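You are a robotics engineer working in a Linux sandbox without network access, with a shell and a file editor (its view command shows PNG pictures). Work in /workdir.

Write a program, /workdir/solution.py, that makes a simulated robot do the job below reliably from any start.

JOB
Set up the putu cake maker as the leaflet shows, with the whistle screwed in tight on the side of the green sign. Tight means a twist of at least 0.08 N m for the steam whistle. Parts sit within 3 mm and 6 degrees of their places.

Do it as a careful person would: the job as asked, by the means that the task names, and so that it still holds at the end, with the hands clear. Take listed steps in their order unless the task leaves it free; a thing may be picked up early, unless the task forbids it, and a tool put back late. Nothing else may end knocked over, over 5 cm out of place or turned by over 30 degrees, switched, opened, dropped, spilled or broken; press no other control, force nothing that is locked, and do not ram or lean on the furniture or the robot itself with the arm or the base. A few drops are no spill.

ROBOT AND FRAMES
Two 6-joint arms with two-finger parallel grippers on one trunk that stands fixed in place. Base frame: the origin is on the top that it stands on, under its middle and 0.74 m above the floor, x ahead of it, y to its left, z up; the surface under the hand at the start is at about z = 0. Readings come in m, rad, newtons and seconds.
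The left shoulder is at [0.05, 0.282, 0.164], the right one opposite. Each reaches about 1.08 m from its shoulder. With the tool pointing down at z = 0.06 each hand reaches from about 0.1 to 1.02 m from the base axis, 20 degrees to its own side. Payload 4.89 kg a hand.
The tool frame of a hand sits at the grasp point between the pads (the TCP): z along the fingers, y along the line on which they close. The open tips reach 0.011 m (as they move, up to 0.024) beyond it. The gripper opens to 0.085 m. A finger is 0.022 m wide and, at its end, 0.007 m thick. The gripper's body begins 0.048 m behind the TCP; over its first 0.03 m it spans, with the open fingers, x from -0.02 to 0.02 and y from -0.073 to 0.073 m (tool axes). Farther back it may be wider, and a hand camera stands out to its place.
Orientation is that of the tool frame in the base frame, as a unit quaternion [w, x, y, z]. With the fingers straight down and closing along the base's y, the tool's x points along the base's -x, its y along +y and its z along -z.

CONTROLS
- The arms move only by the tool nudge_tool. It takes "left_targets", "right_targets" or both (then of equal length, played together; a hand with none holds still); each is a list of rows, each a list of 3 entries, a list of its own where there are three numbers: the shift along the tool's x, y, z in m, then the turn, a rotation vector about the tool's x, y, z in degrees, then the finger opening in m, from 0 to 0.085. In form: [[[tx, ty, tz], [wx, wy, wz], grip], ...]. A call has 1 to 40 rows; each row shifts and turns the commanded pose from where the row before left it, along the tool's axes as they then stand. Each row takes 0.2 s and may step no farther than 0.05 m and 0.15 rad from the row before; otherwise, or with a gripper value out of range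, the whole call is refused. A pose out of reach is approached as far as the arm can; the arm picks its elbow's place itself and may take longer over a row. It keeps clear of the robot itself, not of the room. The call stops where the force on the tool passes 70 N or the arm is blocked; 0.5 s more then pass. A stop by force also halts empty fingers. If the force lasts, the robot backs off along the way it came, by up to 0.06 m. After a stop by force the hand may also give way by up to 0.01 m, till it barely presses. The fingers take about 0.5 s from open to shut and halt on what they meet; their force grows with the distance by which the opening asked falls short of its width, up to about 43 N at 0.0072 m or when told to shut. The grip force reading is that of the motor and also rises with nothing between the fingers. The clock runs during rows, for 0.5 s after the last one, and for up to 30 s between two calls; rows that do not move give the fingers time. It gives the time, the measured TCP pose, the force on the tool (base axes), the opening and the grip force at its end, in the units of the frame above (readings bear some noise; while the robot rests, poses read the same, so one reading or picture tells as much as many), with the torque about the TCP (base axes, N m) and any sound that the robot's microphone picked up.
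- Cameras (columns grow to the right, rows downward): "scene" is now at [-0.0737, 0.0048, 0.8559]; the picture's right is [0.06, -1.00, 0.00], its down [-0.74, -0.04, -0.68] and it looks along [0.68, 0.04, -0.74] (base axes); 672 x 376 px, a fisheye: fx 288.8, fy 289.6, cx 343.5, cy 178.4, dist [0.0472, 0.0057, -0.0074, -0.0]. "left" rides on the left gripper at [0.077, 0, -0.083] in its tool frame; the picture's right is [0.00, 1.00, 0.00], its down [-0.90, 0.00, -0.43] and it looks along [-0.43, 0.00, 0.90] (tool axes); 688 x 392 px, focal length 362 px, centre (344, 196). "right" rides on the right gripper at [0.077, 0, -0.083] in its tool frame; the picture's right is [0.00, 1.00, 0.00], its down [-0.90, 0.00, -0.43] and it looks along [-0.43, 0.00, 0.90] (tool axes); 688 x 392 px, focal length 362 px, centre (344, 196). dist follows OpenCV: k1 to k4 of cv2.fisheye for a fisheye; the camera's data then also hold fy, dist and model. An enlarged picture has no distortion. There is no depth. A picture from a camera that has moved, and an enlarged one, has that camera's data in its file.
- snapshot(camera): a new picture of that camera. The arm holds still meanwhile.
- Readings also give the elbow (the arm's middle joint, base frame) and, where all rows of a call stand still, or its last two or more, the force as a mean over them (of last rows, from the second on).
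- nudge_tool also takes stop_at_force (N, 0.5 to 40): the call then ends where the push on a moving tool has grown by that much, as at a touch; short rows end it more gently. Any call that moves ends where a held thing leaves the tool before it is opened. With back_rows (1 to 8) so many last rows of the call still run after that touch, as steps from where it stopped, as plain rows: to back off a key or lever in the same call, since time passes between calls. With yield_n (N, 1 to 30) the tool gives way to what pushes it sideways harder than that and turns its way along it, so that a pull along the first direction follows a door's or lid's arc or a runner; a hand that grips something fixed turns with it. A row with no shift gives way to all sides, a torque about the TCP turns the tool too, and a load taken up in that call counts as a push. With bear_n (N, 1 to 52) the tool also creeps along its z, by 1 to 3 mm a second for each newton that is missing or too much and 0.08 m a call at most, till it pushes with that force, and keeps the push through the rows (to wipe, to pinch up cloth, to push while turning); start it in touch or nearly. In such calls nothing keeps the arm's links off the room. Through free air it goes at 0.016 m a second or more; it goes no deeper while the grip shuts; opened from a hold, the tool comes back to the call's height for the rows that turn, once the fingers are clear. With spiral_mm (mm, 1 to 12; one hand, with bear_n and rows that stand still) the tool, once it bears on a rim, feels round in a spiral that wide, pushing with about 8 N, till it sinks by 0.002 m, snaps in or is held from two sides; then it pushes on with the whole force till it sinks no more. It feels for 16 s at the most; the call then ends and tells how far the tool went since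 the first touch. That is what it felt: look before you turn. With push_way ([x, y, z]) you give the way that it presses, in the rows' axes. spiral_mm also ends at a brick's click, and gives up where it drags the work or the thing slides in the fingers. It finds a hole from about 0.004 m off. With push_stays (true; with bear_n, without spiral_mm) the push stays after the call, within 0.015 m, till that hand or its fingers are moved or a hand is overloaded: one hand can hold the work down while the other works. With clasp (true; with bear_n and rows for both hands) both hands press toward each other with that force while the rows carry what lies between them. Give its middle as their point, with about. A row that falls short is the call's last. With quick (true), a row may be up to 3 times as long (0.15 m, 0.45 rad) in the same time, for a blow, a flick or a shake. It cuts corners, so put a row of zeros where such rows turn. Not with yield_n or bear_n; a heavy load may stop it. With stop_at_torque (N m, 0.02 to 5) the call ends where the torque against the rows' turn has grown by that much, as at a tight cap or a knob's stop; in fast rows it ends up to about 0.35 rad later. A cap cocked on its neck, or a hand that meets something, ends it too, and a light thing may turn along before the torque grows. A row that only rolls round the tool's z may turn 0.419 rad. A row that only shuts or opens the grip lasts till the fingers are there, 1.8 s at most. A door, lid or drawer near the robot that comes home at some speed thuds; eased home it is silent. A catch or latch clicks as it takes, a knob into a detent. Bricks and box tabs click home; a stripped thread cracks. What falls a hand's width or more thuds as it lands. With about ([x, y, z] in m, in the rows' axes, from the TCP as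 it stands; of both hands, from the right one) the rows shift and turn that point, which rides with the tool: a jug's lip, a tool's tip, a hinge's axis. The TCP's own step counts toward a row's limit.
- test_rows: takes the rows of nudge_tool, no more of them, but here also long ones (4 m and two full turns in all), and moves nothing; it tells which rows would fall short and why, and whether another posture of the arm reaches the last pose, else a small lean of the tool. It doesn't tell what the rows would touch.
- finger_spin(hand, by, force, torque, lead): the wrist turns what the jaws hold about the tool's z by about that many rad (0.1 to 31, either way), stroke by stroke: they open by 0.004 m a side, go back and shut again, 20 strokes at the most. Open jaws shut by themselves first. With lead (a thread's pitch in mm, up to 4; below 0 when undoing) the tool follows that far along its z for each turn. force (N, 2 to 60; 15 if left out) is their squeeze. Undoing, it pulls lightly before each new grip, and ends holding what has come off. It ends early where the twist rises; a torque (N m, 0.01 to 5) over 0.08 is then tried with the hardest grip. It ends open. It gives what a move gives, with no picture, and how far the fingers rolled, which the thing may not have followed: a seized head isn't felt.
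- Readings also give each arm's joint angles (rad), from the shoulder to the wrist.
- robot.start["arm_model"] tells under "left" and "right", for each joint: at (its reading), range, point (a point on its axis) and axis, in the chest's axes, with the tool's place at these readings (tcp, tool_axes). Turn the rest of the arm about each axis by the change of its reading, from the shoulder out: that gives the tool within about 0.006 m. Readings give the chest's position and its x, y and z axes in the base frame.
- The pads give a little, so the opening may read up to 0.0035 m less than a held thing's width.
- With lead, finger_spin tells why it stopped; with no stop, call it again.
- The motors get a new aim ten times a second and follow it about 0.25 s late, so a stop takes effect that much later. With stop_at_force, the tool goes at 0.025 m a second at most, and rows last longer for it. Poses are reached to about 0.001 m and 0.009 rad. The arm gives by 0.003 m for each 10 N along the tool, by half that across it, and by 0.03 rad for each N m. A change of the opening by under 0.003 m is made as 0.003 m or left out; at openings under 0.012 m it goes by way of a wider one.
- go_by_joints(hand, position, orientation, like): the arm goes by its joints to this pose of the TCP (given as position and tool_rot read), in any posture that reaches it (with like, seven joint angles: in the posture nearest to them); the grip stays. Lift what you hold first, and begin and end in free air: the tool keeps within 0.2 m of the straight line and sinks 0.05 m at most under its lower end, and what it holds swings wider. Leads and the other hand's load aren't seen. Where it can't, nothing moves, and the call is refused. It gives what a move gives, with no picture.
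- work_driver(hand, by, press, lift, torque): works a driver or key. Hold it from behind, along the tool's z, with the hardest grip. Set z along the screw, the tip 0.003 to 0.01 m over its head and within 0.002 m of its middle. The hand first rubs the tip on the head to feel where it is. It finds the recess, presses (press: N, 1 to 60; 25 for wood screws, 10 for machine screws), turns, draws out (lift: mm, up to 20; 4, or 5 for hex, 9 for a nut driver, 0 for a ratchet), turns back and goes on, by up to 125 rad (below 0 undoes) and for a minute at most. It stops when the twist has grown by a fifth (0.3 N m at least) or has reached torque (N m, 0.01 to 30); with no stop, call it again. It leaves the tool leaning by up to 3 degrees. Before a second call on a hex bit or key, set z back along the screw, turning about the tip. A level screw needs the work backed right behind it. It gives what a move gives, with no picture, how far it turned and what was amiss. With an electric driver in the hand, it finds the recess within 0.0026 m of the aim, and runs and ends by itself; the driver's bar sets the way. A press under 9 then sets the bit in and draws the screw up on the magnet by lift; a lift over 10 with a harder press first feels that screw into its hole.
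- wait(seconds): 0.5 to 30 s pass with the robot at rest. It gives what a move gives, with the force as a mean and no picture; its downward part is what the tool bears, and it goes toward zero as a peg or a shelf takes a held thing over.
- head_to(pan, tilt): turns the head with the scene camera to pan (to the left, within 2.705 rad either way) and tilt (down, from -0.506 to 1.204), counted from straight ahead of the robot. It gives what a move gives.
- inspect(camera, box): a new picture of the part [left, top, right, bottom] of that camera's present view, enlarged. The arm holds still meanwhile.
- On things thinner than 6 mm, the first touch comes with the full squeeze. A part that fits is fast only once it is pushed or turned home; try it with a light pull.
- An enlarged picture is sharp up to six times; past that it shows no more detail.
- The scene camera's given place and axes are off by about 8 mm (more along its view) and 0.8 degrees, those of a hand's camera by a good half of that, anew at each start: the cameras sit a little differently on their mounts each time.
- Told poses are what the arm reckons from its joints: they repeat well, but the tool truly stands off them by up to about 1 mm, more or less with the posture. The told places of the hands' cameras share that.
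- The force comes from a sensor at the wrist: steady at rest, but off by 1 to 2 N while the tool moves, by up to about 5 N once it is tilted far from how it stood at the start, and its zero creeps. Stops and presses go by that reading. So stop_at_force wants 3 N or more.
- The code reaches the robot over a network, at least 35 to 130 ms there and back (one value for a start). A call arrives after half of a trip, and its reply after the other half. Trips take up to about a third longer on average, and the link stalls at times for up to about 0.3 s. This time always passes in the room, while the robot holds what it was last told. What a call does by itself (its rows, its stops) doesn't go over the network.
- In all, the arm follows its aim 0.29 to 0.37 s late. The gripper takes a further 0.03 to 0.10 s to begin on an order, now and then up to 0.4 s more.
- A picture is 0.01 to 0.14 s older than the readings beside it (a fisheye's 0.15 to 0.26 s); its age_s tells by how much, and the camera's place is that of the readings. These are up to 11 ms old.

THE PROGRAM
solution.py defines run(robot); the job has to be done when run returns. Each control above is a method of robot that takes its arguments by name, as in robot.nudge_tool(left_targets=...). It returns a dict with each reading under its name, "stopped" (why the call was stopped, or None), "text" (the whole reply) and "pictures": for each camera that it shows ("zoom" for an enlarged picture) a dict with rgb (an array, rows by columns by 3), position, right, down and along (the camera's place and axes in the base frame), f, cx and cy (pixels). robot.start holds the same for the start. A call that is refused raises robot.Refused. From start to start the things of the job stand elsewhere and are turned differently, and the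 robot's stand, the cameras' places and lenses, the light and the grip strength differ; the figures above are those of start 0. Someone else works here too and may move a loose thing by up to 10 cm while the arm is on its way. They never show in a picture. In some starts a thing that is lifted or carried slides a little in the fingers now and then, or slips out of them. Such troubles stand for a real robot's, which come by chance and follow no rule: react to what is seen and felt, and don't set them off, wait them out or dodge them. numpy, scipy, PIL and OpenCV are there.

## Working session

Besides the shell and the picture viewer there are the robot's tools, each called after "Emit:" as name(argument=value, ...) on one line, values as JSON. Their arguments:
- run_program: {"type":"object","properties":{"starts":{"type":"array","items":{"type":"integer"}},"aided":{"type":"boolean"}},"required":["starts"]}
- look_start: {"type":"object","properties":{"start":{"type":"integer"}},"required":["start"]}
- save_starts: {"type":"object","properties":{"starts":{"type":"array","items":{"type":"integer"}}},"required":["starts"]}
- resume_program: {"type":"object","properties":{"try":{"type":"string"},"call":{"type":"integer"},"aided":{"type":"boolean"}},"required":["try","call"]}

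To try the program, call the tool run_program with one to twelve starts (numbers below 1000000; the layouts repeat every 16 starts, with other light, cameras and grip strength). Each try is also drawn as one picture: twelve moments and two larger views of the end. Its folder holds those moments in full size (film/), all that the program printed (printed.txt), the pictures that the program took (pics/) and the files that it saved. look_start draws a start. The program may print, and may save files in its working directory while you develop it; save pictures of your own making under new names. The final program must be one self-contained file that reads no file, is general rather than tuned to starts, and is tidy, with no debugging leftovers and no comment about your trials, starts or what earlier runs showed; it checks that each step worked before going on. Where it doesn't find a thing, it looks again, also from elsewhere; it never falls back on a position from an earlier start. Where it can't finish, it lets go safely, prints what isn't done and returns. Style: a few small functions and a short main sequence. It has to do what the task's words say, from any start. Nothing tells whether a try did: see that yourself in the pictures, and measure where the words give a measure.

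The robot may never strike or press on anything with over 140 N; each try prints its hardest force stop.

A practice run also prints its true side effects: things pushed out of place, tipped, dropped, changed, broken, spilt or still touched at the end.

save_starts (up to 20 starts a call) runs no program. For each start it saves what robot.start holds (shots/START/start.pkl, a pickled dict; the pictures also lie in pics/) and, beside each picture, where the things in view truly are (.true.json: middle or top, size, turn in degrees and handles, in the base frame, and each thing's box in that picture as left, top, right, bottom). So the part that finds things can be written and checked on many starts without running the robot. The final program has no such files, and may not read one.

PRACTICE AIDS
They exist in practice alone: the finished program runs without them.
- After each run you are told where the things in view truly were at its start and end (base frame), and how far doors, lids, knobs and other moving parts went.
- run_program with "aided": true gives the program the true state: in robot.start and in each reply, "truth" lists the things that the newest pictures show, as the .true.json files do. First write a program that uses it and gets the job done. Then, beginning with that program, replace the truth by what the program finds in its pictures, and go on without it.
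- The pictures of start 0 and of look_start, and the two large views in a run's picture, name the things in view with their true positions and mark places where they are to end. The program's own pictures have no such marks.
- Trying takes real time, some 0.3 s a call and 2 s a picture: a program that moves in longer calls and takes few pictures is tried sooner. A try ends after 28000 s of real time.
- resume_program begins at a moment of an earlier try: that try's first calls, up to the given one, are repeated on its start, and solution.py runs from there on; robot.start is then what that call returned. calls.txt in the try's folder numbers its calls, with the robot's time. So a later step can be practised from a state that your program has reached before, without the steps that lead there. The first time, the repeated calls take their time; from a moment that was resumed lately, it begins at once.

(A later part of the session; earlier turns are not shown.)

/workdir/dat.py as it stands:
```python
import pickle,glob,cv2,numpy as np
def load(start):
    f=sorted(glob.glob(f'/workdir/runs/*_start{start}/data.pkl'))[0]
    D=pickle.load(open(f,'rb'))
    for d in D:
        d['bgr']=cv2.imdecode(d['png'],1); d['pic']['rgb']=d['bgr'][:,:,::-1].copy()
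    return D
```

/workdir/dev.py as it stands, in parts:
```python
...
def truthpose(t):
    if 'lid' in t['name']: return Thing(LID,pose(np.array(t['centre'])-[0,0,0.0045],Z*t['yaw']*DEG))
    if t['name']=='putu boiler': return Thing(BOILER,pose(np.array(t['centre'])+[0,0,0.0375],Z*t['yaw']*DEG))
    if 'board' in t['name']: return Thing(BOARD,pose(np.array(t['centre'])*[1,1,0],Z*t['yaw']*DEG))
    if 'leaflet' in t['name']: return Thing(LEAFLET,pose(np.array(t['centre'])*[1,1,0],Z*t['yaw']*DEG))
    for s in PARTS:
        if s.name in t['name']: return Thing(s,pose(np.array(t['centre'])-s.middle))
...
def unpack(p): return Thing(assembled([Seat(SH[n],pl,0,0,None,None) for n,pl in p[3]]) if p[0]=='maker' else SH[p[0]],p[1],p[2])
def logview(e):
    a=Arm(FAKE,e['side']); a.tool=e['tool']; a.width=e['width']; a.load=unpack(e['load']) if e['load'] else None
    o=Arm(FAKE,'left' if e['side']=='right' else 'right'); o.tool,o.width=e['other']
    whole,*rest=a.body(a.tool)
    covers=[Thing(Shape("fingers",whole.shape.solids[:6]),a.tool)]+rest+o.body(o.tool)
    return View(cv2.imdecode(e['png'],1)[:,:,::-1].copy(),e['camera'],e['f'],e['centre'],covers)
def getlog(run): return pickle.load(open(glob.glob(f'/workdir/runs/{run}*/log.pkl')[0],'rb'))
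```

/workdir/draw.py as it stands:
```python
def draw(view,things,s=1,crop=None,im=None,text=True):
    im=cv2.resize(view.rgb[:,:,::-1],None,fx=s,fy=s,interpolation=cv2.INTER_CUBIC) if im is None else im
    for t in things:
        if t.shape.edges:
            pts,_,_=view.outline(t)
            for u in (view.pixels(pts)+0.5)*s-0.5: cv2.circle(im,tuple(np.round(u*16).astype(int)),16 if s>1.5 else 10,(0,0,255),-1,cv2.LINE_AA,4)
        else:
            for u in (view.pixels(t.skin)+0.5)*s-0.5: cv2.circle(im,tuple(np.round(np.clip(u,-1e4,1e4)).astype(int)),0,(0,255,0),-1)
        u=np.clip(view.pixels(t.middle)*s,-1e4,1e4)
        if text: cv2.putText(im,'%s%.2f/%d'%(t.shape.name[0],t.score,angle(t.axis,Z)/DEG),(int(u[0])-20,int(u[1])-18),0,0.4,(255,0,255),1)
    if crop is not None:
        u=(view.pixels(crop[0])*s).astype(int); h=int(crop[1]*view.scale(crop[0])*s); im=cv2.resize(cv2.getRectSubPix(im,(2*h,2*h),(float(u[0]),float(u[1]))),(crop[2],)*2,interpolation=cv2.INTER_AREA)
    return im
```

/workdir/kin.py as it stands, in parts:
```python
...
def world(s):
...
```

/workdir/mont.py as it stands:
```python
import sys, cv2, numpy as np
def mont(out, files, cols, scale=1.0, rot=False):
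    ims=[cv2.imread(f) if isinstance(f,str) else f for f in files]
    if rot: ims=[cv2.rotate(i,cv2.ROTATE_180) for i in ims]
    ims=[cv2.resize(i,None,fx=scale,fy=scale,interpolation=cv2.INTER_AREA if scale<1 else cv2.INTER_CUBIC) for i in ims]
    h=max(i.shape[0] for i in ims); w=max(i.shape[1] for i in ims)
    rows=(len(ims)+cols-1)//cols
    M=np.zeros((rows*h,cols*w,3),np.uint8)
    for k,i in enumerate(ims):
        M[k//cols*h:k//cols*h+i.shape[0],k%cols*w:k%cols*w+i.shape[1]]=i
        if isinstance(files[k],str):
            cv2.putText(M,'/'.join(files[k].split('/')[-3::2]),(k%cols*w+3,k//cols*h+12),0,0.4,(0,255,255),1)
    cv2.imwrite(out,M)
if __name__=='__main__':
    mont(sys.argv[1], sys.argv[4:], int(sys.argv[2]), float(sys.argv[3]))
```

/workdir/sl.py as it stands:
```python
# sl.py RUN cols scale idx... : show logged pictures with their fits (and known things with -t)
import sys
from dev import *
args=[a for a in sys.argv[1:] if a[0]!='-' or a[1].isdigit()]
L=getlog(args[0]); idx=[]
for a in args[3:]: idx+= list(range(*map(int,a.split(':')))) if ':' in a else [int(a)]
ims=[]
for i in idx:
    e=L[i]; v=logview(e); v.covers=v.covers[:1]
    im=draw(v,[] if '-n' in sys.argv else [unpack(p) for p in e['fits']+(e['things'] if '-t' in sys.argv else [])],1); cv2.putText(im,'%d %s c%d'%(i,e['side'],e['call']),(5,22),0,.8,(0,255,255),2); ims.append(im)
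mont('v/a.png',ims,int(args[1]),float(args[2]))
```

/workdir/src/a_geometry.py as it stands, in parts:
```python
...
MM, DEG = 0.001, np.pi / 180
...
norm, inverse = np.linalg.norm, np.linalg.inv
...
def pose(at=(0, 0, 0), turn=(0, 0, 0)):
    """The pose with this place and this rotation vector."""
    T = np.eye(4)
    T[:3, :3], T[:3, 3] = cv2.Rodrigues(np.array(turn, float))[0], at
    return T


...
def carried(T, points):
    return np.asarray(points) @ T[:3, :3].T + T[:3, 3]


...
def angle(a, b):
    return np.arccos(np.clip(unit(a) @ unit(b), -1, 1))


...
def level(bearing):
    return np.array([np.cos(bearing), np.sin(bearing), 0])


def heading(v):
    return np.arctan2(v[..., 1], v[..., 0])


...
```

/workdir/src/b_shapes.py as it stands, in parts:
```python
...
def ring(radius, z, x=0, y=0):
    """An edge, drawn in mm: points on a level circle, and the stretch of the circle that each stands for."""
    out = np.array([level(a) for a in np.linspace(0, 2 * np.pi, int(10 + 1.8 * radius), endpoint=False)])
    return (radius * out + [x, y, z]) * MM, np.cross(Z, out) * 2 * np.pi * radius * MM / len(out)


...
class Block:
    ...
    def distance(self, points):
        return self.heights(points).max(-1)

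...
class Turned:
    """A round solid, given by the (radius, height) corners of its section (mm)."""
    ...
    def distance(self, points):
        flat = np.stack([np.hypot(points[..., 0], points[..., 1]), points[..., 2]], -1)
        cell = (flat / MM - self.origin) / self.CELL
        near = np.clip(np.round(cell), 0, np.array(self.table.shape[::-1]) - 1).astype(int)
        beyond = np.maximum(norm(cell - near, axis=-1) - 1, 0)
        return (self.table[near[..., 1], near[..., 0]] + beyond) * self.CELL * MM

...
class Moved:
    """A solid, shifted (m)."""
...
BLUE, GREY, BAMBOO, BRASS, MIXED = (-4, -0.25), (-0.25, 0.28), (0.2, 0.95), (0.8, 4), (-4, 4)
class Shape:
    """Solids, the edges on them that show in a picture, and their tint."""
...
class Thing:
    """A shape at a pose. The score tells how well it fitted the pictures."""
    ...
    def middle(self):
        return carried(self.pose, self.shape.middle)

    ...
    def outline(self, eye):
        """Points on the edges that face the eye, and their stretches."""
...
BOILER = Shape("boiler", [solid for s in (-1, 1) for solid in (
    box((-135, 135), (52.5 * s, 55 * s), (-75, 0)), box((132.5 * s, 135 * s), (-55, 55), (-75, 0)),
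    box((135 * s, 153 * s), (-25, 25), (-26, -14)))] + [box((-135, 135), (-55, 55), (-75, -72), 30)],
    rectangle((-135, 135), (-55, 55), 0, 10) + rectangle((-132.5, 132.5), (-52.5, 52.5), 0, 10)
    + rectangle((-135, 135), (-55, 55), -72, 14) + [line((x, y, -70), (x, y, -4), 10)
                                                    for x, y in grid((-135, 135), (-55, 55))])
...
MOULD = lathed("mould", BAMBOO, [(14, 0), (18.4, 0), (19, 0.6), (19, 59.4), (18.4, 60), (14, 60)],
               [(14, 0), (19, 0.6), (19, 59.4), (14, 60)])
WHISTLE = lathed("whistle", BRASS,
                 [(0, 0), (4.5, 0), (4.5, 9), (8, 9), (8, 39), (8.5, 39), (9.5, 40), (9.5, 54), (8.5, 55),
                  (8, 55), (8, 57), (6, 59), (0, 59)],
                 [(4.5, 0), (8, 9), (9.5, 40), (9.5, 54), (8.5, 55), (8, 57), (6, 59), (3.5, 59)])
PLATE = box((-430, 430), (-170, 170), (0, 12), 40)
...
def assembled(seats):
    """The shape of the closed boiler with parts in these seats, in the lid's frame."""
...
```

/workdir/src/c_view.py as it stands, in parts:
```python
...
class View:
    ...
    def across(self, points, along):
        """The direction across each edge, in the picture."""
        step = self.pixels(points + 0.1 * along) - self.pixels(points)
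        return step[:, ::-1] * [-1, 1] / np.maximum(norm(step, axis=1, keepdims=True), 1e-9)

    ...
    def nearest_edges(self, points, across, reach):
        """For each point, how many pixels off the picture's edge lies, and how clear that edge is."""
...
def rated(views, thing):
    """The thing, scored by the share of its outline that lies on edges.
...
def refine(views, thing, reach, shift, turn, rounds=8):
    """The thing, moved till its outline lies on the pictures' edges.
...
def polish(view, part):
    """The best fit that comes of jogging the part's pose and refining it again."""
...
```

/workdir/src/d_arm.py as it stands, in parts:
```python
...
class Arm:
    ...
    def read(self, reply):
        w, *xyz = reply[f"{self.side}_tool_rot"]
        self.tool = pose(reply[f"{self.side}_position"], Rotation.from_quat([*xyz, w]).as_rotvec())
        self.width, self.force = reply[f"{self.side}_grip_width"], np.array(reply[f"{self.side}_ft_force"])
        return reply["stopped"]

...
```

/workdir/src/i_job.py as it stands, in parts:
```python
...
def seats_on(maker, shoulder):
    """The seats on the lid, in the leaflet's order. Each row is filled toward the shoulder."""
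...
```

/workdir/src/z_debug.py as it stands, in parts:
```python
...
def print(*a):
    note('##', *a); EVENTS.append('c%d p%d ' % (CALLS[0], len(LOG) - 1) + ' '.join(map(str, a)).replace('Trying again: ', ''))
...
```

Emit:
run_program(starts=[5], aided=true)

```text
start 5: the program ran to its end; ended at 268 s after 128 calls; force stops 0; side effects: none; picture: runs/018_start5/film.png
truly, at the start (base frame, m): putu boiler middle [0.241, -0.15, 0.05], turned -104.0 degrees; boiler lid middle [0.43, -0.13, 0.03], turned -90.0 degrees; steam nozzle middle [0.22, 0.075, 0.034], turned -90.0 degrees; brass strainer middle [0.187, 0.172, 0.023], turned 151.0 degrees; steam nozzle middle [0.441, 0.234, 0.032], turned 88.0 degrees; brass strainer middle [0.296, 0.16, 0.023], turned -90.0 degrees; putu bamboo mould middle [0.282, -0.39, 0.042], turned 147.0 degrees; steam nozzle middle [0.415, 0.05, 0.033], turned 97.0 degrees; brass strainer middle [0.346, 0.227, 0.023], turned 98.0 degrees; putu bamboo mould middle [0.327, -0.484, 0.042], turned 83.0 degrees; steam nozzle middle [0.494, 0.054, 0.032], turned 54.0 degrees; brass strainer middle [0.364, 0.143, 0.023], turned -112.0 degrees; putu bamboo mould middle [0.466, -0.383, 0.042], turned 75.0 degrees; steam whistle middle [0.295, -0.44, 0.049], turned -90.0 degrees; putu cake maker leaflet middle [0.635, 0.11, 0.133], turned -90.0 degrees
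truly, at the end (base frame, m): putu boiler middle [0.241, -0.15, 0.05], turned -104.0 degrees; boiler lid middle [0.242, -0.15, 0.095], turned -104.0 degrees; steam nozzle middle [0.22, 0.075, 0.034], turned -90.0 degrees; brass strainer middle [0.187, 0.172, 0.023], turned 151.0 degrees; putu bamboo mould middle [0.207, -0.383, 0.042], turned 137.0 degrees; steam nozzle middle [0.441, 0.234, 0.032], turned 88.0 degrees; brass strainer middle [0.296, 0.16, 0.023], turned -90.0 degrees; putu bamboo mould middle [0.282, -0.39, 0.042], turned 147.0 degrees; steam nozzle middle [0.415, 0.049, 0.032], turned 97.0 degrees; brass strainer middle [0.346, 0.227, 0.023], turned 98.0 degrees; putu bamboo mould middle [0.327, -0.484, 0.042], turned 83.0 degrees; steam nozzle middle [0.494, 0.054, 0.032], turned 54.0 degrees; brass strainer middle [0.364, 0.143, 0.023], turned -112.0 degrees; putu bamboo mould middle [0.466, -0.383, 0.042], turned 75.0 degrees; steam whistle middle [0.295, -0.44, 0.049], turned -90.0 degrees
c112 p37 no whistle is in sight.; c114 p37 no whistle is in sight.; c116 p37 no whistle is in sight.; c118 p37 no whistle is in sight.; c120 p37 no whistle is in sight.; c122 p37 no whistle is in sight.; c124 p37 no whistle is in sight.; c126 p37 no whistle is in sight.; c128 p37 Not done: the whistle didn't get to its place.
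real 611 s, cpu 128 s, sim 268 s, calls 128, pictures 38
```

```bash
cd /workdir && cut -c1-170 runs/018_start5/log.txt | head -70; cat k0.txt k1.txt
```

```text
c17 t18 p2 large board [ 335.1 -130.1   14. ] tilt 0 yaw -89.9 score 0.55 err [ 0.1 -0.1 -0. ] (true tilt 0)
c17 t18 p2 large leaflet [637.  110.9 133. ] tilt 0 yaw -89.9 score 0.53 
c17 t18 p2 large lid [ 430.8 -130.    28.4] tilt 0 yaw 90.3 score 0.57 err [ 0.8 -0.  -1.6] (true tilt 0)
c17 t18 p2 large boiler [ 241.9 -149.9   47.7] tilt 0 yaw 76.2 score 0.51 err [ 0.9  0.1 -2.3] (true tilt 0)
c21 t31 p4 identify [ 336. -488.   13.] -> mould [ 328.2 -484.    41.4] tilt 0 yaw 0.0 score 0.69 err [ 1.2 -0.  -0.6] (true tilt 0)
c22 t31 p5 identify [ 283. -390.   13.] -> mould [ 283.3 -389.8   42.4] tilt 0 yaw 0.0 score 0.69 err [1.3 0.2 0.4] (true tilt 0)
c23 t31 p6 identify [ 481. -372.   13.] -> mould [ 468.  -382.8   39.7] tilt 0 yaw -0.0 score 0.66 err [ 2.   0.2 -2.3] (true tilt 0)
c24 t31 p7 identify [ 200. -385.   13.] -> mould [ 208.2 -382.8   41.4] tilt 1 yaw 0.0 score 0.67 err [ 1.2  0.2 -0.6] (true tilt 0)
c25 t31 p8 identify [ 293. -440.   13.] -> whistle [ 294.9 -440.9   43.1] tilt 6 yaw -0.3 score 0.31 err [-0.1 -0.9 -5.9] (true tilt 0)
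c25 t31 p8 scanned [ 365. -410.    0.] mmmmw
c29 t48 p10 identify [363. 147.  13.] -> strainer [364.3 144.3  21.4] tilt 1 yaw -0.0 score 0.63 err [ 0.3  1.3 -1.6] (true tilt 0)
c30 t48 p11 identify [204. 107.  13.] -> nozzle [220.2  75.3  32.9] tilt 0 yaw 0.0 score 0.54 err [ 0.2  0.3 -1.1] (true tilt 0)
c31 t48 p12 identify [414.  51.  13.] -> nozzle [415.1  50.3  32.3] tilt 7 yaw -0.0 score 0.55 err [ 0.1  0.3 -0.7] (true tilt 6)
c32 t48 p13 identify [262.  71.  13.] -> mould [287.2  70.9  34.6] tilt 82 yaw 179.9 score 0.26 err [ 80.2 453.9  -7.4] (true tilt 0)
c32 t48 p13 scanned [ 365. -130.   -0.] mmmmmnns
c38 t66 p15 identify [344. 225.  13.] -> strainer [346.3 228.2  22.5] tilt 1 yaw -0.0 score 0.62 err [ 0.3  1.2 -0.5] (true tilt 0)
c39 t66 p16 identify [300. 164.  13.] -> strainer [296.6 161.   23.6] tilt 1 yaw -0.0 score 0.60 err [0.6 1.  0.6] (true tilt 0)
c40 t66 p17 identify [191. 175.  13.] -> strainer [187.7 172.7  23.6] tilt 1 yaw 0.0 score 0.54 err [0.7 0.7 0.6] (true tilt 0)
c41 t66 p18 identify [454. 250.  13.] -> nozzle [441.  235.4  31.1] tilt 2 yaw 0.0 score 0.60 err [-0.   1.4 -0.9] (true tilt 0)
c42 t66 p19 identify [517.  40.  13.] -> nozzle [494.6  55.6  30.9] tilt 1 yaw 0.0 score 0.58 err [ 0.6  1.6 -1.1] (true tilt 0)
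c42 t66 p19 scanned [365. 150.  -0.] mmmmnnnnssss
c50 t92 p21     board [ 335.1 -130.1   14. ] tilt 0 yaw -89.9 score 0.55
c50 t92 p21     leaflet [637.  110.9 133. ] tilt 0 yaw -89.9 score 0.53
c50 t92 p21     lid [ 430.8 -130.    28.4] tilt 0 yaw -89.7 score 0.57
c50 t92 p21     boiler [ 241.3 -150.4   48.7] tilt 0 yaw -103.7 score 0.51
c50 t92 p21     mould [ 328.2 -484.    41.4] tilt 0 yaw 0.0 score 0.69
c50 t92 p21     mould [ 283.3 -389.8   42.4] tilt 0 yaw 0.0 score 0.69
c50 t92 p21     mould [ 468.  -382.8   39.7] tilt 0 yaw -0.0 score 0.66
c50 t92 p21     mould [ 208.2 -382.8   41.4] tilt 1 yaw 0.0 score 0.67
c50 t92 p21     strainer [364.3 144.3  21.4] tilt 1 yaw -0.0 score 0.63
c50 t92 p21     nozzle [220.2  75.3  32.9] tilt 0 yaw 0.0 score 0.54
c50 t92 p21     nozzle [415.1  50.3  32.3] tilt 7 yaw -0.0 score 0.55
c50 t92 p21     strainer [346.3 228.2  22.5] tilt 1 yaw -0.0 score 0.62
c50 t92 p21     strainer [296.6 161.   23.6] tilt 1 yaw -0.0 score 0.60
c50 t92 p21     strainer [187.7 172.7  23.6] tilt 1 yaw 0.0 score 0.54
c50 t92 p21     nozzle [441.  235.4  31.1] tilt 2 yaw 0.0 score 0.60
c50 t92 p21     nozzle [494.6  55.6  30.9] tilt 1 yaw 0.0 score 0.58
c50 t92 p21 ======== fill lid
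c53 t97 p22 recheck True lid [ 430.3 -130.1   29.6] tilt 0 yaw -90.0 score 0.66 moved [-0.6 -0.1  1.2] 0.5 deg err [ 0.3 -0.1 -0.4] (true tilt 0)
c55 t101 p22 reached right lean 0 grasp [-0.  -0.  28.2] slant 0 w 0.022
c57 t104 p22 took lid grip 22.0 -> 22.0
c60 t107 p23 recheck True boiler [ 241.8 -148.5   50.5] tilt 1 yaw -103.7 score 0.70 moved [0.6 1.9 1.9] 0.3 deg err [0.8 1.5 0.5] (true tilt 0)
c60 t107 p23 load lid [ 240.2 -151.1  183.4] tilt 0 yaw -103.2 score 0.46 slid [ 0.7 -0.4  0.1] 0.4 deg err [-0.8 -1.1  0.4] (true tilt 0)
c62 t112 p23    nudge_tool stopped: stopped in row 11 (right hand): the force on the tool changed by as much as was asked; the commanded pose now lies on the row's line, 
c66 t115 p24 recheck True boiler [ 242.2 -148.3   50.8] tilt 1 yaw -103.8 score 0.69 moved [0.4 0.4 0.2] 0.2 deg err [1.2 1.7 0.8] (true tilt 0)
c66 t115 p24 load lid [ 242.8 -147.6  185.3] tilt 0 yaw -103.5 score 0.48 slid [-0.1  0.1  0. ] 0.6 deg err [-0.2 -0.6  0.3] (true tilt 1)
c68 t120 p24    nudge_tool stopped: stopped in row 8 (right hand): the force on the tool changed by as much as was asked; the commanded pose now lies on the row's line, a
c72 t123 p25 recheck True boiler [ 242.1 -148.4   50.7] tilt 1 yaw -103.7 score 0.69 moved [-0.   0.  -0.1] 0.2 deg err [1.1 1.6 0.7] (true tilt 0)
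c72 t123 p25 load lid [ 242.9 -147.1  185.9] tilt 1 yaw -104.0 score 0.47 slid [0.  0.1 0. ] 0.0 deg err [-0.1 -0.1 -0.1] (true tilt 1)
c74 t128 p25    nudge_tool stopped: stopped in row 8 (right hand): the force on the tool changed by as much as was asked; the commanded pose now lies on the row's line, a
c78 t131 p26 recheck True boiler [ 242.3 -148.3   50.5] tilt 1 yaw -103.8 score 0.71 moved [ 0.2  0.1 -0.2] 0.1 deg err [1.3 1.7 0.5] (true tilt 0)
c78 t131 p26 load lid [ 243.4 -147.4  185.2] tilt 1 yaw -103.3 score 0.48 slid [-0.1 -0.   0. ] 0.4 deg err [-0.6 -0.4  0.2] (true tilt 1)
c80 t136 p26    nudge_tool stopped: stopped in row 10 (right hand): the force on the tool changed by as much as was asked; the commanded pose now lies on the row's line, 
c81 t137 p26 put lid  [0. 0. 3.] None
c84 t140 p27 load lid [ 375.7 -270.7  109.4] tilt 1 yaw -90.1 score 0.48 slid [-0.4  0.1  0.1] 0.4 deg err [ 0.7 -0.7  0.4] (true tilt 0)
c86 t144 p27    nudge_tool stopped: stopped in row 6 (right hand): the force on the tool changed by as much as was asked; the commanded pose now lies on the row's line, a
c88 t147 p27 put lid REST [140.  40.  12.] [-0.4 -0.3  1.1]
c91 t149 p28 recheck True lid [ 374.8 -269.9   29.8] tilt 0 yaw -90.1 score 0.64 moved [-0.1  0.5 -0.8] 0.5 deg err [-0.2  0.1 -0.2] (true tilt 0)
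c93 t153 p28 reached right lean 0 grasp [-0.  -0.  28.2] slant 0 w 0.022
c95 t157 p28 took lid grip 22.0 -> 22.0
c98 t160 p29 recheck True boiler [ 241.2 -151.2   50.7] tilt 1 yaw -103.6 score 0.69 moved [-1.  -3.   0.2] 0.3 deg err [ 0.2 -1.2  0.7] (true tilt 0)
c98 t160 p29 load lid [ 243.4 -146.6  185.1] tilt 1 yaw -103.8 score 0.45 slid [ 0.2 -0.4  0.2] 0.1 deg err [-0.6 -0.6  0.1] (true tilt 1)
c102 t169 p29 put lid  [0. 0. 3.] [-0.   0.4 -0.8]
c103 t169 p30 recheck True lid [ 242.3 -150.2   94.5] tilt 0 yaw -103.7 score 0.59 moved [ 0.8  0.2 -0.4] 0.9 deg err [ 0.3 -0.2 -0.5] (true tilt 0)
c103 t169 p30 sits True [ 0.7  0.5 -1.2] 0.8 deg
c103 t169 p30 ======== fill whistle
c107 t172 p32 identify [ 40. -14.  13.] -> mould [ 60.7 -34.3  43.4] tilt 1 yaw -0.0 score 0.19 err [-146.3  348.7    1.4] (true tilt 0)
c108 t172 p33 identify [ 3. 27. 13.] -> nozzle [ -1.9 -18.7  34.5] tilt 69 yaw 89.9 score 0.37 err [-221.9  -93.7    0.5] (true tilt 0)
c109 t172 p34 identify [  16. -374.   13.] -> mould [  42.6 -366.6   43.4] tilt 16 yaw -0.4 score 0.27 err [-164.4   16.4    1.4] (true tilt 0)
c110 t172 p35 identify [278.  71.  13.] -> mould [298.4  71.5  31.7] tilt 89 yaw -179.8 score 0.24 err [ 16.4 461.5 -10.3] (true tilt 0)
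3 lR(0/0)>0 wR(0/14)>14>0 nL(0/0)>0 nR(0/0)>0 nL(0/0)>0 nR(60/31)>29 sL(0/0)>0 sR(0/0)>0 sL(0/0)>0 sL(0/0)>0 mR(0/0)>0 mR(0/0)>0 mR(0/14)>14 mR(0/0)>0 cpu 38 sim 355

  from [ 0.44 -0.15  0.1   0.    0.    0.   -0.77] lid-nozzle 25.5 to [ 0.15 -0.2   0.21  0.01 -0.09  0.    0.87] link7-lid -75.9
    hand-arm 40.0 | link7-lid -75.9 | link7-lid -75.9
    hand-arm 40.0 | hand-arm 40.0 | link7-lid -75.9
    lid-nozzle 34.8 | link7-lid -75.9 | link7-lid -75.9
    hand-arm 40.0 | link7-lid -75.9 | link7-lid -75.9
    hand-arm 40.0 | hand-arm 40.0 | link7-lid -75.9
4 lR(0/0) [the right arm has no clear way.] 
   FAILED: the lid didn't get to its place cpu 19 sim 35

  from [ 0.25 -0.19  0.23 -0.07  0.25  0.    0.28] hand-arm 40.0 to [ 0.32 -0.54  0.14  0.19  0.19 -0.   -0.79] link8-maker 23.0
    hand-arm 40.0 | link8-maker 4.2 | link8-maker 23.0
    hand-arm 40.0 | link8-maker 4.2 | link8-maker 23.0
    hand-arm 40.0 | link8-maker 4.7 | link8-maker 23.0
    hand-arm 40.0 | link8-maker 4.7 | link8-maker 23.0
    hand-arm 40.0 | link8-maker 4.7 | link8-maker 23.0
5 lR(0/0)>0 wR(0/14)>14>0 nL(0/0)>0 nR(5/5)>0 nR(0/0)>0 nL(0/0)>0 sL(0/0)>0 sL(0/0)>0 sR(0/0)>0 sL(0/0)>0 mR(0/14)>14 mR(0/0)>0 mR(0/14)>14 [the right arm has no clear way.] 
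   FAILED: the mould didn't get to its place cpu 42 sim 331
6 lR(4/4)>0 wR(0/14)>15>0 nR(0/0)>0 nR(0/0)>0 nR(0/0)>0 nR(0/0)>0 sL(0/0)>0 sR(0/0)>0 sL(0/0)>0 sL(0/0)>0 mR(0/14)>14 mR(0/0)>0 mR(0/14)>14 mR(0/0)>0 cpu 35 sim 336
7 lR(0/0)>0 wR(0/14)>14>0 nR(0/0)>0 nL(0/0)>0 nL(0/0)>0 nR(0/0)>0 sL(0/0)>0 sL(0/0)>0 sL(0/0)>0 [there is no way to grip a strainer.] 
   FAILED: the strainer didn't get to its place cpu 120 sim 240
8 lR(0/0)>0 wR(0/14)>14>0 nL(0/0)>0 nR(0/0)>0 nL(0/0)>0 nL(0/0)>0 sL(0/0)>0 sL(0/0)>0 sL(0/0)>0 [no strainer is in sight.] 
   FAILED: the strainer didn't get to its place cpu 8 sim 235

  from [ 0.19 -0.03  0.21 -0.    0.26  0.    0.02] hand-arm 40.0 to [ 0.16 -0.03  0.22  0.    0.    0.    0.02] hand-mast 13.5
    hand-arm 40.0 | hand-mast 13.5 | hand-mast 13.5
    hand-arm 40.0 | hand-mast 13.5 | hand-mast 13.5
    hand-arm 40.0 | hand-mast 13.5 | hand-mast 13.5
    hand-arm 40.0 | hand-mast 13.5 | hand-mast 13.5
    hand-arm 40.0 | hand-mast 13.5 | hand-mast 13.5
9 lR(0/0)>0 wR(0/14)>14 
   FAILED: the right arm has no clear way cpu 5 sim 54

  from [ 0.23 -0.14  0.23 -0.2   0.16  0.    0.89] hand-arm 40.0 to [ 0.38 -0.52  0.14  0.    0.    0.    0.  ] link8-maker 9.4
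    hand-arm 40.0 | link8-maker 9.4 | link8-maker 9.4
    hand-arm 40.0 | link8-maker 9.4 | link8-maker 9.4
    hand-arm 40.0 | link8-maker 9.4 | link8-maker 9.4
    hand-arm 40.0 | link8-maker 9.4 | link8-maker 9.4
    hand-arm 40.0 | link8-maker 9.4 | link8-maker 9.4
10 lR(0/0)>0 wR(0/14)>14>0 nR(0/0)>0 nR(5/5)>0 nR(0/0)>0 nL(0/0)>0 sL(0/0)>0 sR(0/0)>0 sL(0/0)>0 sL(0/0)>0 mR(0/0)>0 mR(0/14)>14 [the right arm has no clear way.] 
   FAILED: the mould didn't get to its place cpu 91 sim 310
12 lR(0/0)>0 wR(0/14)>14>0 nL(0/0)>0 nL(0/0)>0 nL(0/0)>0 [no nozzle is in sight.] 
   FAILED: the nozzle didn't get to its place cpu 10 sim 148
13 lR(0/0)>0 wR(0/14)>14>0 nL(0/0)>0 nL(0/14)>14 nL(0/0)>0 nL(61/16)>45 sL(0/0)>0 sL(0/0)>0 sL(0/0)>0 [no strainer is in sight.] 
   FAILED: the strainer didn't get to its place cpu 22 sim 234
15 lR(3/3)>0 wR(0/14)>14>0 nL(0/14)>14 nL(0/0)>0 nL(0/0)>0 nR(60/31)>30 sR(0/0)>0 sL(0/0)>0 sL(0/0)>0 sL(30/26)>29 mR(0/29)>30 mR(0/0)>0 mR(0/0)>0 mR(0/0)>0 cpu 53 sim 345

  from [ 0.11 -0.23  0.21 -0.01 -0.07  0.   -0.09] hand-arm 40.0 to [ 0.36 -0.29  0.58  0.    0.26 -0.    0.  ] link8-maker -5.4
    hand-arm 40.0 | link8-maker -5.4 | link8-maker -5.4
    hand-arm 40.0 | link8-maker -5.4 | link8-maker -5.4
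    hand-arm 40.0 | link8-maker -5.4 | link8-maker -5.4
    hand-arm 40.0 | link8-maker -5.4 | link8-maker -5.4
    hand-arm 40.0 | link8-maker -5.4 | link8-maker -5.4
14 lR(0/0)>4 wR(0/14)>11>4 [the right arm has no clear way.] 
   FAILED: the nozzle didn't get to its place cpu 43 sim 75
```

```bash
cd /workdir && cat > t10.py <<'E'
from kin import *
for s in range(16):
    W=world(s); bo,=[t for t in W if t.shape is BOILER]; m=Thing(assembled([]),bo.pose@pose(3*MM*Z)); base=np.array([.06,-.42,.1637])
    seats=seats_on(m,base); out=[]
    for n in (0,1,9,12,13):
        m.shape=assembled(seats[:n]); q=np.arange(-120,121,2)
        g=np.array([(m.distance(base+np.outer(np.linspace(0,.158,9),level((a+90)*DEG)))-.06).min() for a in q])
        bad=q[g<0.004]; out.append('%d: %4.0f %s'%(n,g.min()*1e3,(int(bad.min()),int(bad.max())) if len(bad) else ''))
    def q1(p): o=p-base; return (heading(o)-np.arcsin(min(1,.134/norm(o[:2]))))/DEG
    print(s,(bo.middle[:2]*1e3).round(),'%.0f'%(heading(bo.pose[:3,0])/DEG),' | '.join(out),'moulds q1',[int(q1(t.middle)) for t in W if t.shape in (MOULD,WHISTLE)])
E
OMP_NUM_THREADS=1 python3 t10.py
```

```text
0 [ 212. -150.] -81 0:   13  | 1:   13  | 9:   13  | 12:   13  | 13:   -1 (-54, -38) moulds q1 [-69, -20, -44, -15, -36]
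1 [ 275. -230.] -90 0:   13  | 1:   13  | 9:    9  | 12:    9  | 13:   -6 (-80, -58) moulds q1 [-24, -31, -36, -53, -40]
2 [ 249. -168.] 108 0:   13  | 1:   13  | 9:   13  | 12:   13  | 13:   13  moulds q1 [-52, -20, -7, -32, -33]
3 [ 274. -146.] -92 0:   13  | 1:   13  | 9:   13  | 12:   13  | 13:   13  moulds q1 [-25, -20, -36, -53, -40]
4 [ 165. -199.] 5 0:   13  | 1:  -11 (-42, -16) | 9:  -11 (-42, 4) | 12:  -14 (-42, 4) | 13:  -23 (-42, 20) moulds q1 [-48, -31, -14, -49, -42]
5 [ 241. -150.] -104 0:   13  | 1:   13  | 9:    8  | 12:    8  | 13:   -9 (-56, -30) moulds q1 [-29, -42, -13, -39, -53]
6 [ 276. -178.] -90 0:   13  | 1:   13  | 9:   13  | 12:   13  | 13:   13  moulds q1 [-22, -23, -49, -53, -40]
7 [228. -73.] -73 0:   13  | 1:   13  | 9:   13  | 12:   13  | 13:   13  moulds q1 [-13, -35, -12, -18, -34]
8 [215. -54.] -120 0:   30  | 1:   30  | 9:   30  | 12:   30  | 13:   30  moulds q1 [-9, -35, -4, 10, -17]
9 [198. -49.] -119 0:   30  | 1:   30  | 9:   30  | 12:   30  | 13:   30  moulds q1 [-17, -41, 6, 4, -13]
10 [ 224. -198.] -84 0:   13  | 1:   13  | 9:   -6 (-68, -46) | 12:   -6 (-68, -46) | 13:  -27 (-76, -36) moulds q1 [-33, -24, -36, -53, -40]
11 [ 275. -130.] -90 0:   13  | 1:   13  | 9:   13  | 12:   13  | 13:   13  moulds q1 [-39, -15, -30, -15, -39]
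12 [167. -44.] 82 0:   30  | 1:   30  | 9:   30  | 12:   30  | 13:   30  moulds q1 [8, -23, 2, -2, -13]
13 [226. -59.] -121 0:   30  | 1:   30  | 9:   30  | 12:   30  | 13:   30  moulds q1 [-6, -35, -10, -14, -13]
14 [ 129. -192.] -5 0:   11  | 1:  -17 (-32, -2) | 9:  -17 (-32, -2) | 12:  -17 (-32, -2) | 13:  -17 (-32, 4) moulds q1 [-9, -38, -7, 0, -15]
15 [ 198. -190.] 140 0:   13  | 1:   13  | 9:   13  | 12:   13  | 13:   13  moulds q1 [-72, -7, -32, -11, -27]
```

```bash
cd /workdir && python3 sl.py 018_start5 2 1.3 23 29 8 30
```

```text
(no output)
```

View /workdir/v/a.png

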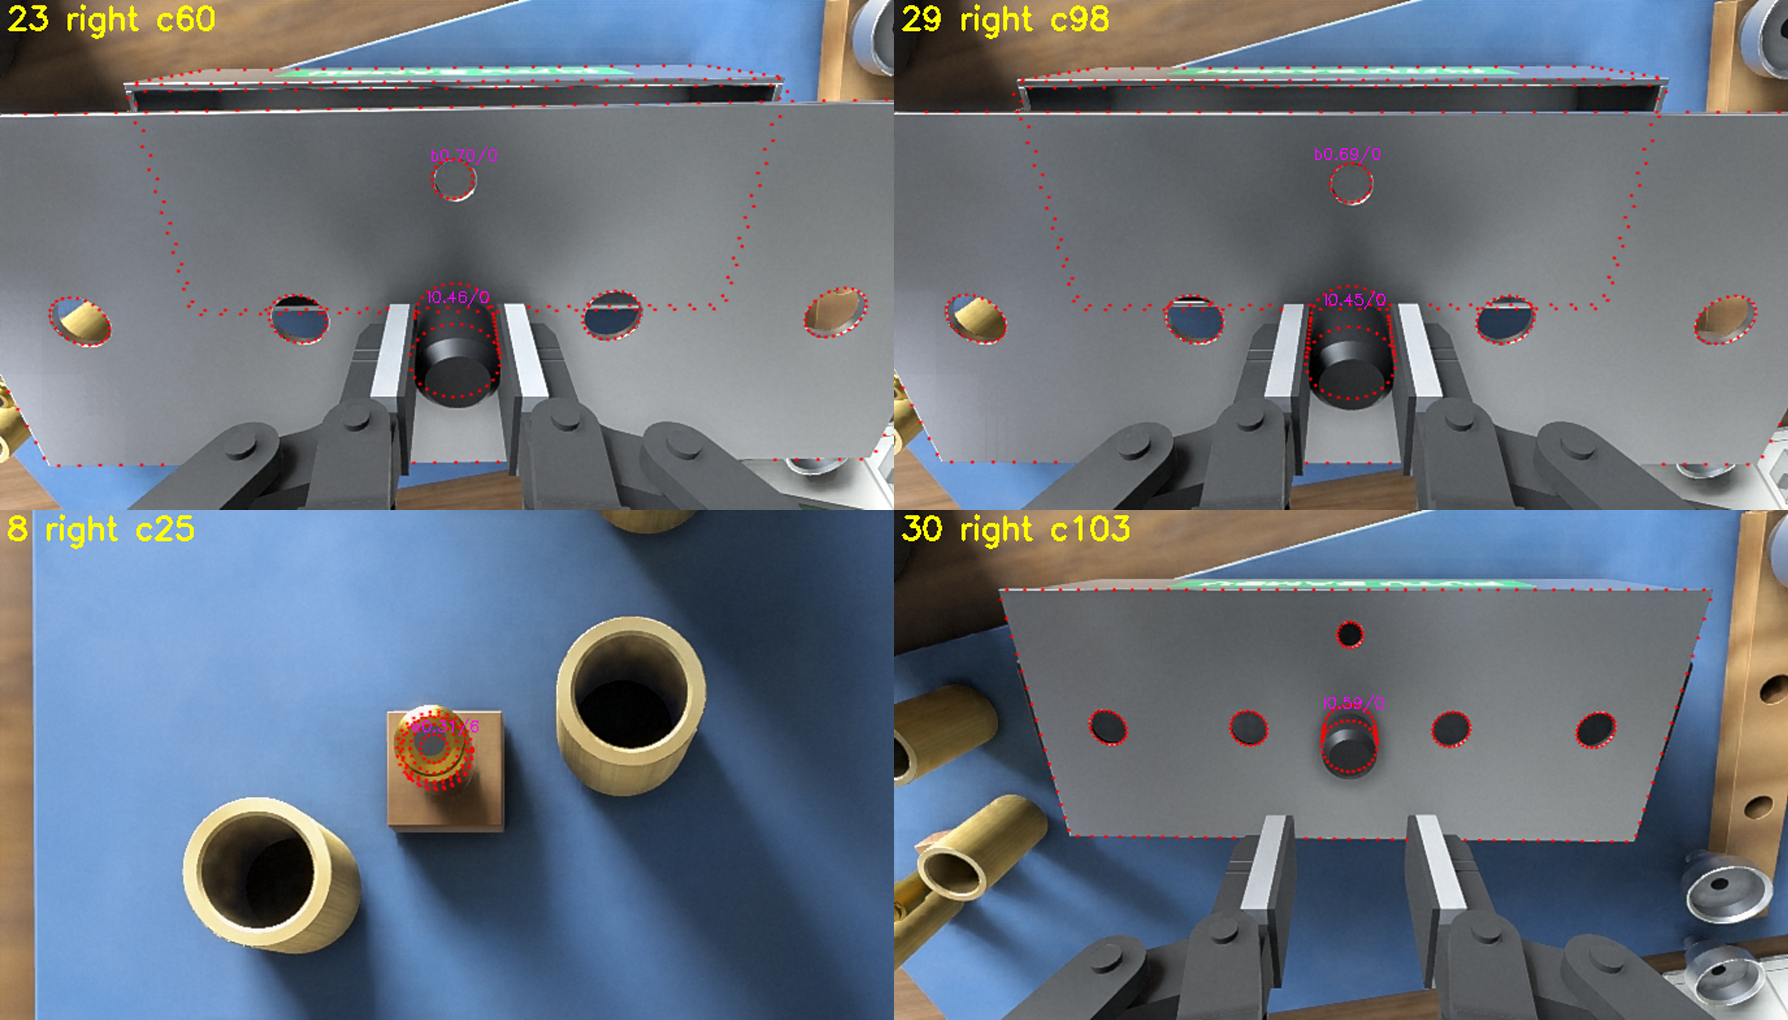

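```bash
cd /workdir && cat > t11.py <<'E'
from dev import *
ims=[];ims2=[]
for run in ('017_start17','017_start18','017_start20','017_start24','017_start28','017_start31','018_start5'):
    L=getlog(run)
    for e in L:
        if e['about'] is None or not e['truth']: continue
        w=[t for t in e['truth'] if 'whistle' in t['name']]
        if w and norm((np.array(w[0]['centre'])-e['about'])[:2])<0.025:
            v=logview(e); t=truthpose(w[0]); f=polish(v,refine([v],t,2*MM,3*MM,0.02))
            print(run,round(rated([v],t).score,2),round(f.score,2),((f.middle-t.middle)*1e3).round(1),round(angle(f.axis,Z)/DEG))
            ims.append(draw(v,[],4,(t.middle,0.025,270))); ims2.append(draw(v,[f],4,(t.middle,0.025,270),text=False)); break
mont('v/a.png',ims+ims2,len(ims))
E
OMP_NUM_THREADS=1 python3 t11.py
```

```text
017_start17 0.25 0.4 [ 0.5 -0.3 -1.9] 0
017_start18 0.22 0.44 [-0.4 -1.  -1.2] 0
017_start20 0.28 0.48 [-0.2 -0.3 12. ] 7
017_start24 0.27 0.45 [ 0.9  0.2 -2.4] 0
017_start28 0.26 0.45 [ 0.5 -0.9  0. ] 0
017_start31 0.5 0.51 [-0.  -0.1 -0.5] 0
018_start5 0.24 0.47 [-0.1 -0.5 11.3] 7
```

View /workdir/v/a.png

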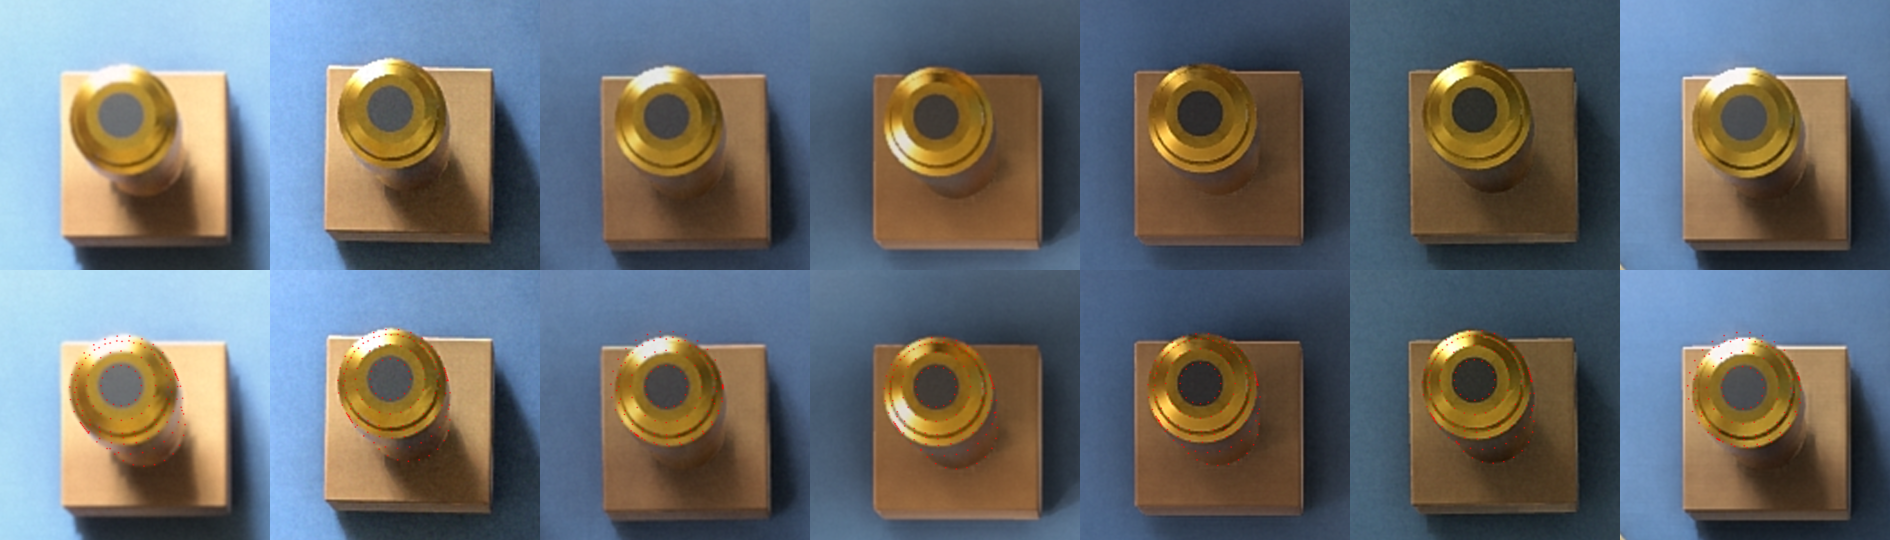

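```bash
cd /workdir && cat > t12.py <<'E'
from dev import *
L=getlog('018_start5')
for i in (22,23,29,30):
    e=L[i]; v=logview(e); v.covers=v.covers[:1]; lid=unpack([p for p in e['fits'] if p[0]=='lid'][-1])
    res=[]
    for r in np.arange(7,12.1,.5):
        for z in np.arange(17,30,.5):
            t=Thing(Shape('k',[Turned((0,0),(1,0),(1,1),(0,1))],[ring(r,z)]*3,MIXED),lid.pose)
            p,a,_=v.outline(t); off,clear=v.nearest_edges(p,v.across(p,ring(r,z)[1].repeat(1,0)[np.arange(len(p))%len(ring(r,z)[1])]@lid.pose[:3,:3].T) if False else a,1.0)
            res.append((round(float((clear*np.exp(-off**2/2)).mean()),2),float(r),float(z)))
    print(i,sorted(res)[::-1][:7])
E
OMP_NUM_THREADS=1 python3 t12.py; python3 - <<'E'
p='/workdir/src/b_shapes.py'; s=open(p).read()
s=s.replace("[(4.5, 0), (8, 9), (9.5, 40), (9.5, 54), (8.5, 55), (8, 57), (6, 59), (3.5, 59)]","[(4.5, 0), (8, 9), (9.5, 40), (9.5, 54), (8, 57), (4, 59)]")
open(p,'w').write(s)
E
sed -i 's/^mont.*//' t11.py; OMP_NUM_THREADS=1 python3 t11.py
```

```text
22 [(0.7, 10.5, 28.0), (0.69, 10.5, 27.5), (0.65, 10.5, 27.0), (0.62, 10.5, 28.5), (0.59, 10.0, 28.5), (0.57, 10.0, 29.0), (0.56, 10.0, 28.0)]
23 [(0.42, 10.0, 24.0), (0.4, 8.0, 27.0), (0.39, 9.5, 25.0), (0.38, 10.5, 24.0), (0.38, 8.0, 26.5), (0.38, 7.5, 27.5), (0.36, 9.0, 25.5)]
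29 [(0.57, 7.5, 27.5), (0.57, 7.5, 27.0), (0.51, 10.0, 24.5), (0.5, 10.5, 24.0), (0.43, 10.0, 24.0), (0.4, 10.5, 23.5), (0.39, 10.0, 25.0)]
30 [(0.79, 10.5, 27.5), (0.78, 10.5, 27.0), (0.74, 10.5, 28.0), (0.66, 10.5, 26.5), (0.6, 10.5, 28.5), (0.59, 10.0, 28.0), (0.58, 10.5, 26.0)]
017_start17 0.24 0.51 [ 0.4 -0.3 -2. ] 0
017_start18 0.18 0.5 [-0.4 -1.  -1.1] 0
017_start20 0.27 0.52 [-2.3 -1.  -4.8] 6
017_start24 0.25 0.52 [1.2 0.4 0.1] 0
017_start28 0.23 0.5 [ 0.5 -1.  -0.2] 0
017_start31 0.55 0.56 [-0.  -0.1 -0.6] 0
018_start5 0.23 0.53 [-1.2 -1.   1.9] 6
```

```bash
cd /workdir && cat > t12.py <<'E'
from dev import *
L=getlog('018_start5'); ims=[]
for i in (20,21,22,29,30):
    e=L[i]; v=logview(e); v.covers=v.covers[:1]; lid=unpack([p for p in e['things']+e['fits'] if p[0]=='lid'][-1])
    im=draw(v,[lid],4,(carried(lid.pose,10*MM*Z),0.025,380),text=False); ims.append(np.uint8(255*(im/255.)**.6))
mont('v/a.png',ims,5)
E
OMP_NUM_THREADS=1 python3 t12.py
```

```text
(no output)
```

View /workdir/v/a.png

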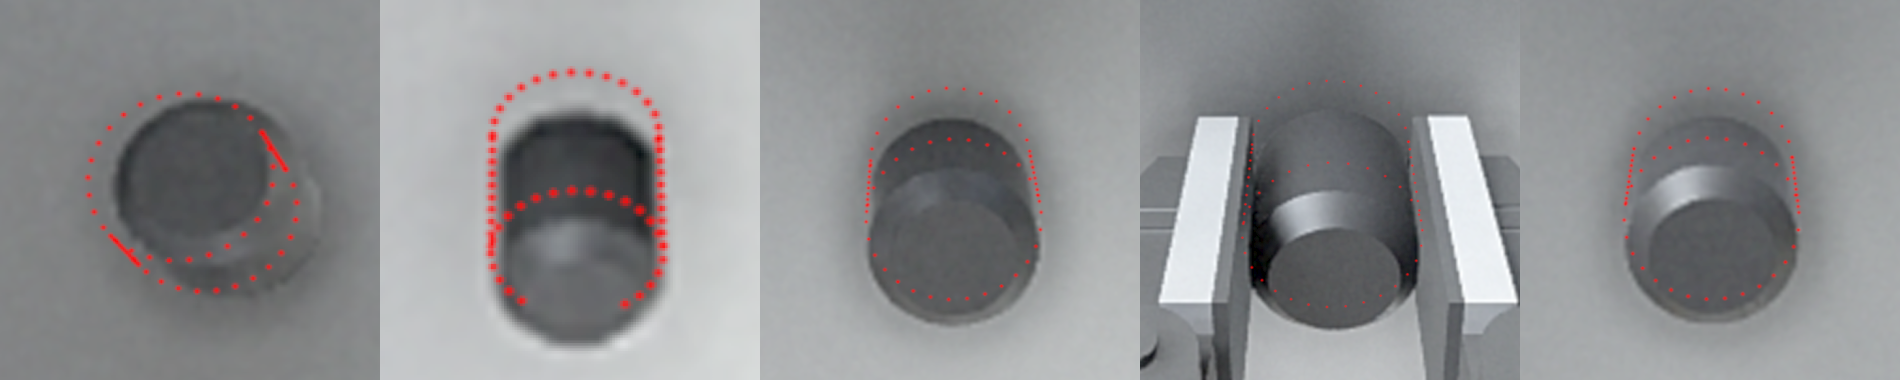

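```bash
cd /workdir && cat > t12.py <<'E'
from dev import *
L=getlog('018_start5')
for i in (21,22,23,29,30):
    e=L[i]; v=logview(e); v.covers=v.covers[:1]; lid=unpack([p for p in e['things']+e['fits'] if p[0]=='lid'][-1])
    res=[]
    for y in np.arange(0,7,.25):
      for x in (-.5,0,.5):
       for r in (10.5,11):
        t=Thing(Shape('k',[Moved(Turned((0,0),(r,0),(r,19),(r-3,22),(0,22)),np.array([x,y,0])*MM)],[ring(r,0,x,y),ring(r,19,x,y),ring(r-3,22,x,y)],MIXED),lid.pose)
        res.append((round(float(rated([v],t).score),2),r,x,float(y)))
    print(i,sorted(res)[::-1][:4])
E
OMP_NUM_THREADS=1 python3 t12.py
```

```text
21 [(0.57, 10.5, 0, 6.0), (0.57, 10.5, 0, 5.75), (0.56, 11, 0, 6.0), (0.56, 10.5, 0, 6.5)]
22 [(0.52, 11, 0, 4.25), (0.52, 11, 0, 4.0), (0.5, 11, 0, 4.5), (0.48, 11, 0, 3.75)]
23 [(0.46, 11, -0.5, 4.5), (0.46, 11, -0.5, 4.25), (0.41, 11, -0.5, 4.75), (0.39, 11, -0.5, 4.0)]
29 [(0.42, 11, -0.5, 4.5), (0.41, 11, 0, 4.5), (0.41, 11, 0, 4.25), (0.41, 11, -0.5, 4.25)]
30 [(0.43, 11, 0, 4.0), (0.43, 11, 0, 3.75), (0.4, 11, 0, 4.25), (0.4, 11, 0, 3.5)]
```

```bash
cd /workdir && cut -c1-170 runs/018_start5/log.txt | sed -n '71,84p'; python3 sl.py 018_start5 3 0.85 31 32 33 34 13 35 -t
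```

```text
c111 t172 p36 identify [211.  66.  13.] -> mould [236.8  76.2  22.1] tilt 93 yaw -179.2 score 0.33 err [ 29.8 459.2 -19.9] (true tilt 0)
c112 t172 p37 identify [14. 79. 13.] -> mould [37.5 87.5 32.7] tilt 96 yaw -6.7 score 0.27 err [-169.5  470.5   -9.3] (true tilt 0)
c112 t172 p37 scanned [ 200. -150.    0.] mmmmmmnnnnnssss
c112 t172 p37 scan raised no camera gets a view
c112 t172 p37 scan raised no camera gets a view
c112 t172 p37 scan raised no camera gets a view
c112 t172 p37 scan raised no camera gets a view
c112 t172 p37 scan raised no camera gets a view
c112 t172 p37 scan raised no camera gets a view
c112 t172 p37 scan raised no camera gets a view
c112 t172 p37 scan raised no camera gets a view
c112 t172 p37 scan raised no camera gets a view
c112 t172 p37 ## Trying again: no whistle is in sight.
c114 t194 p37 scan raised no camera gets a view
```

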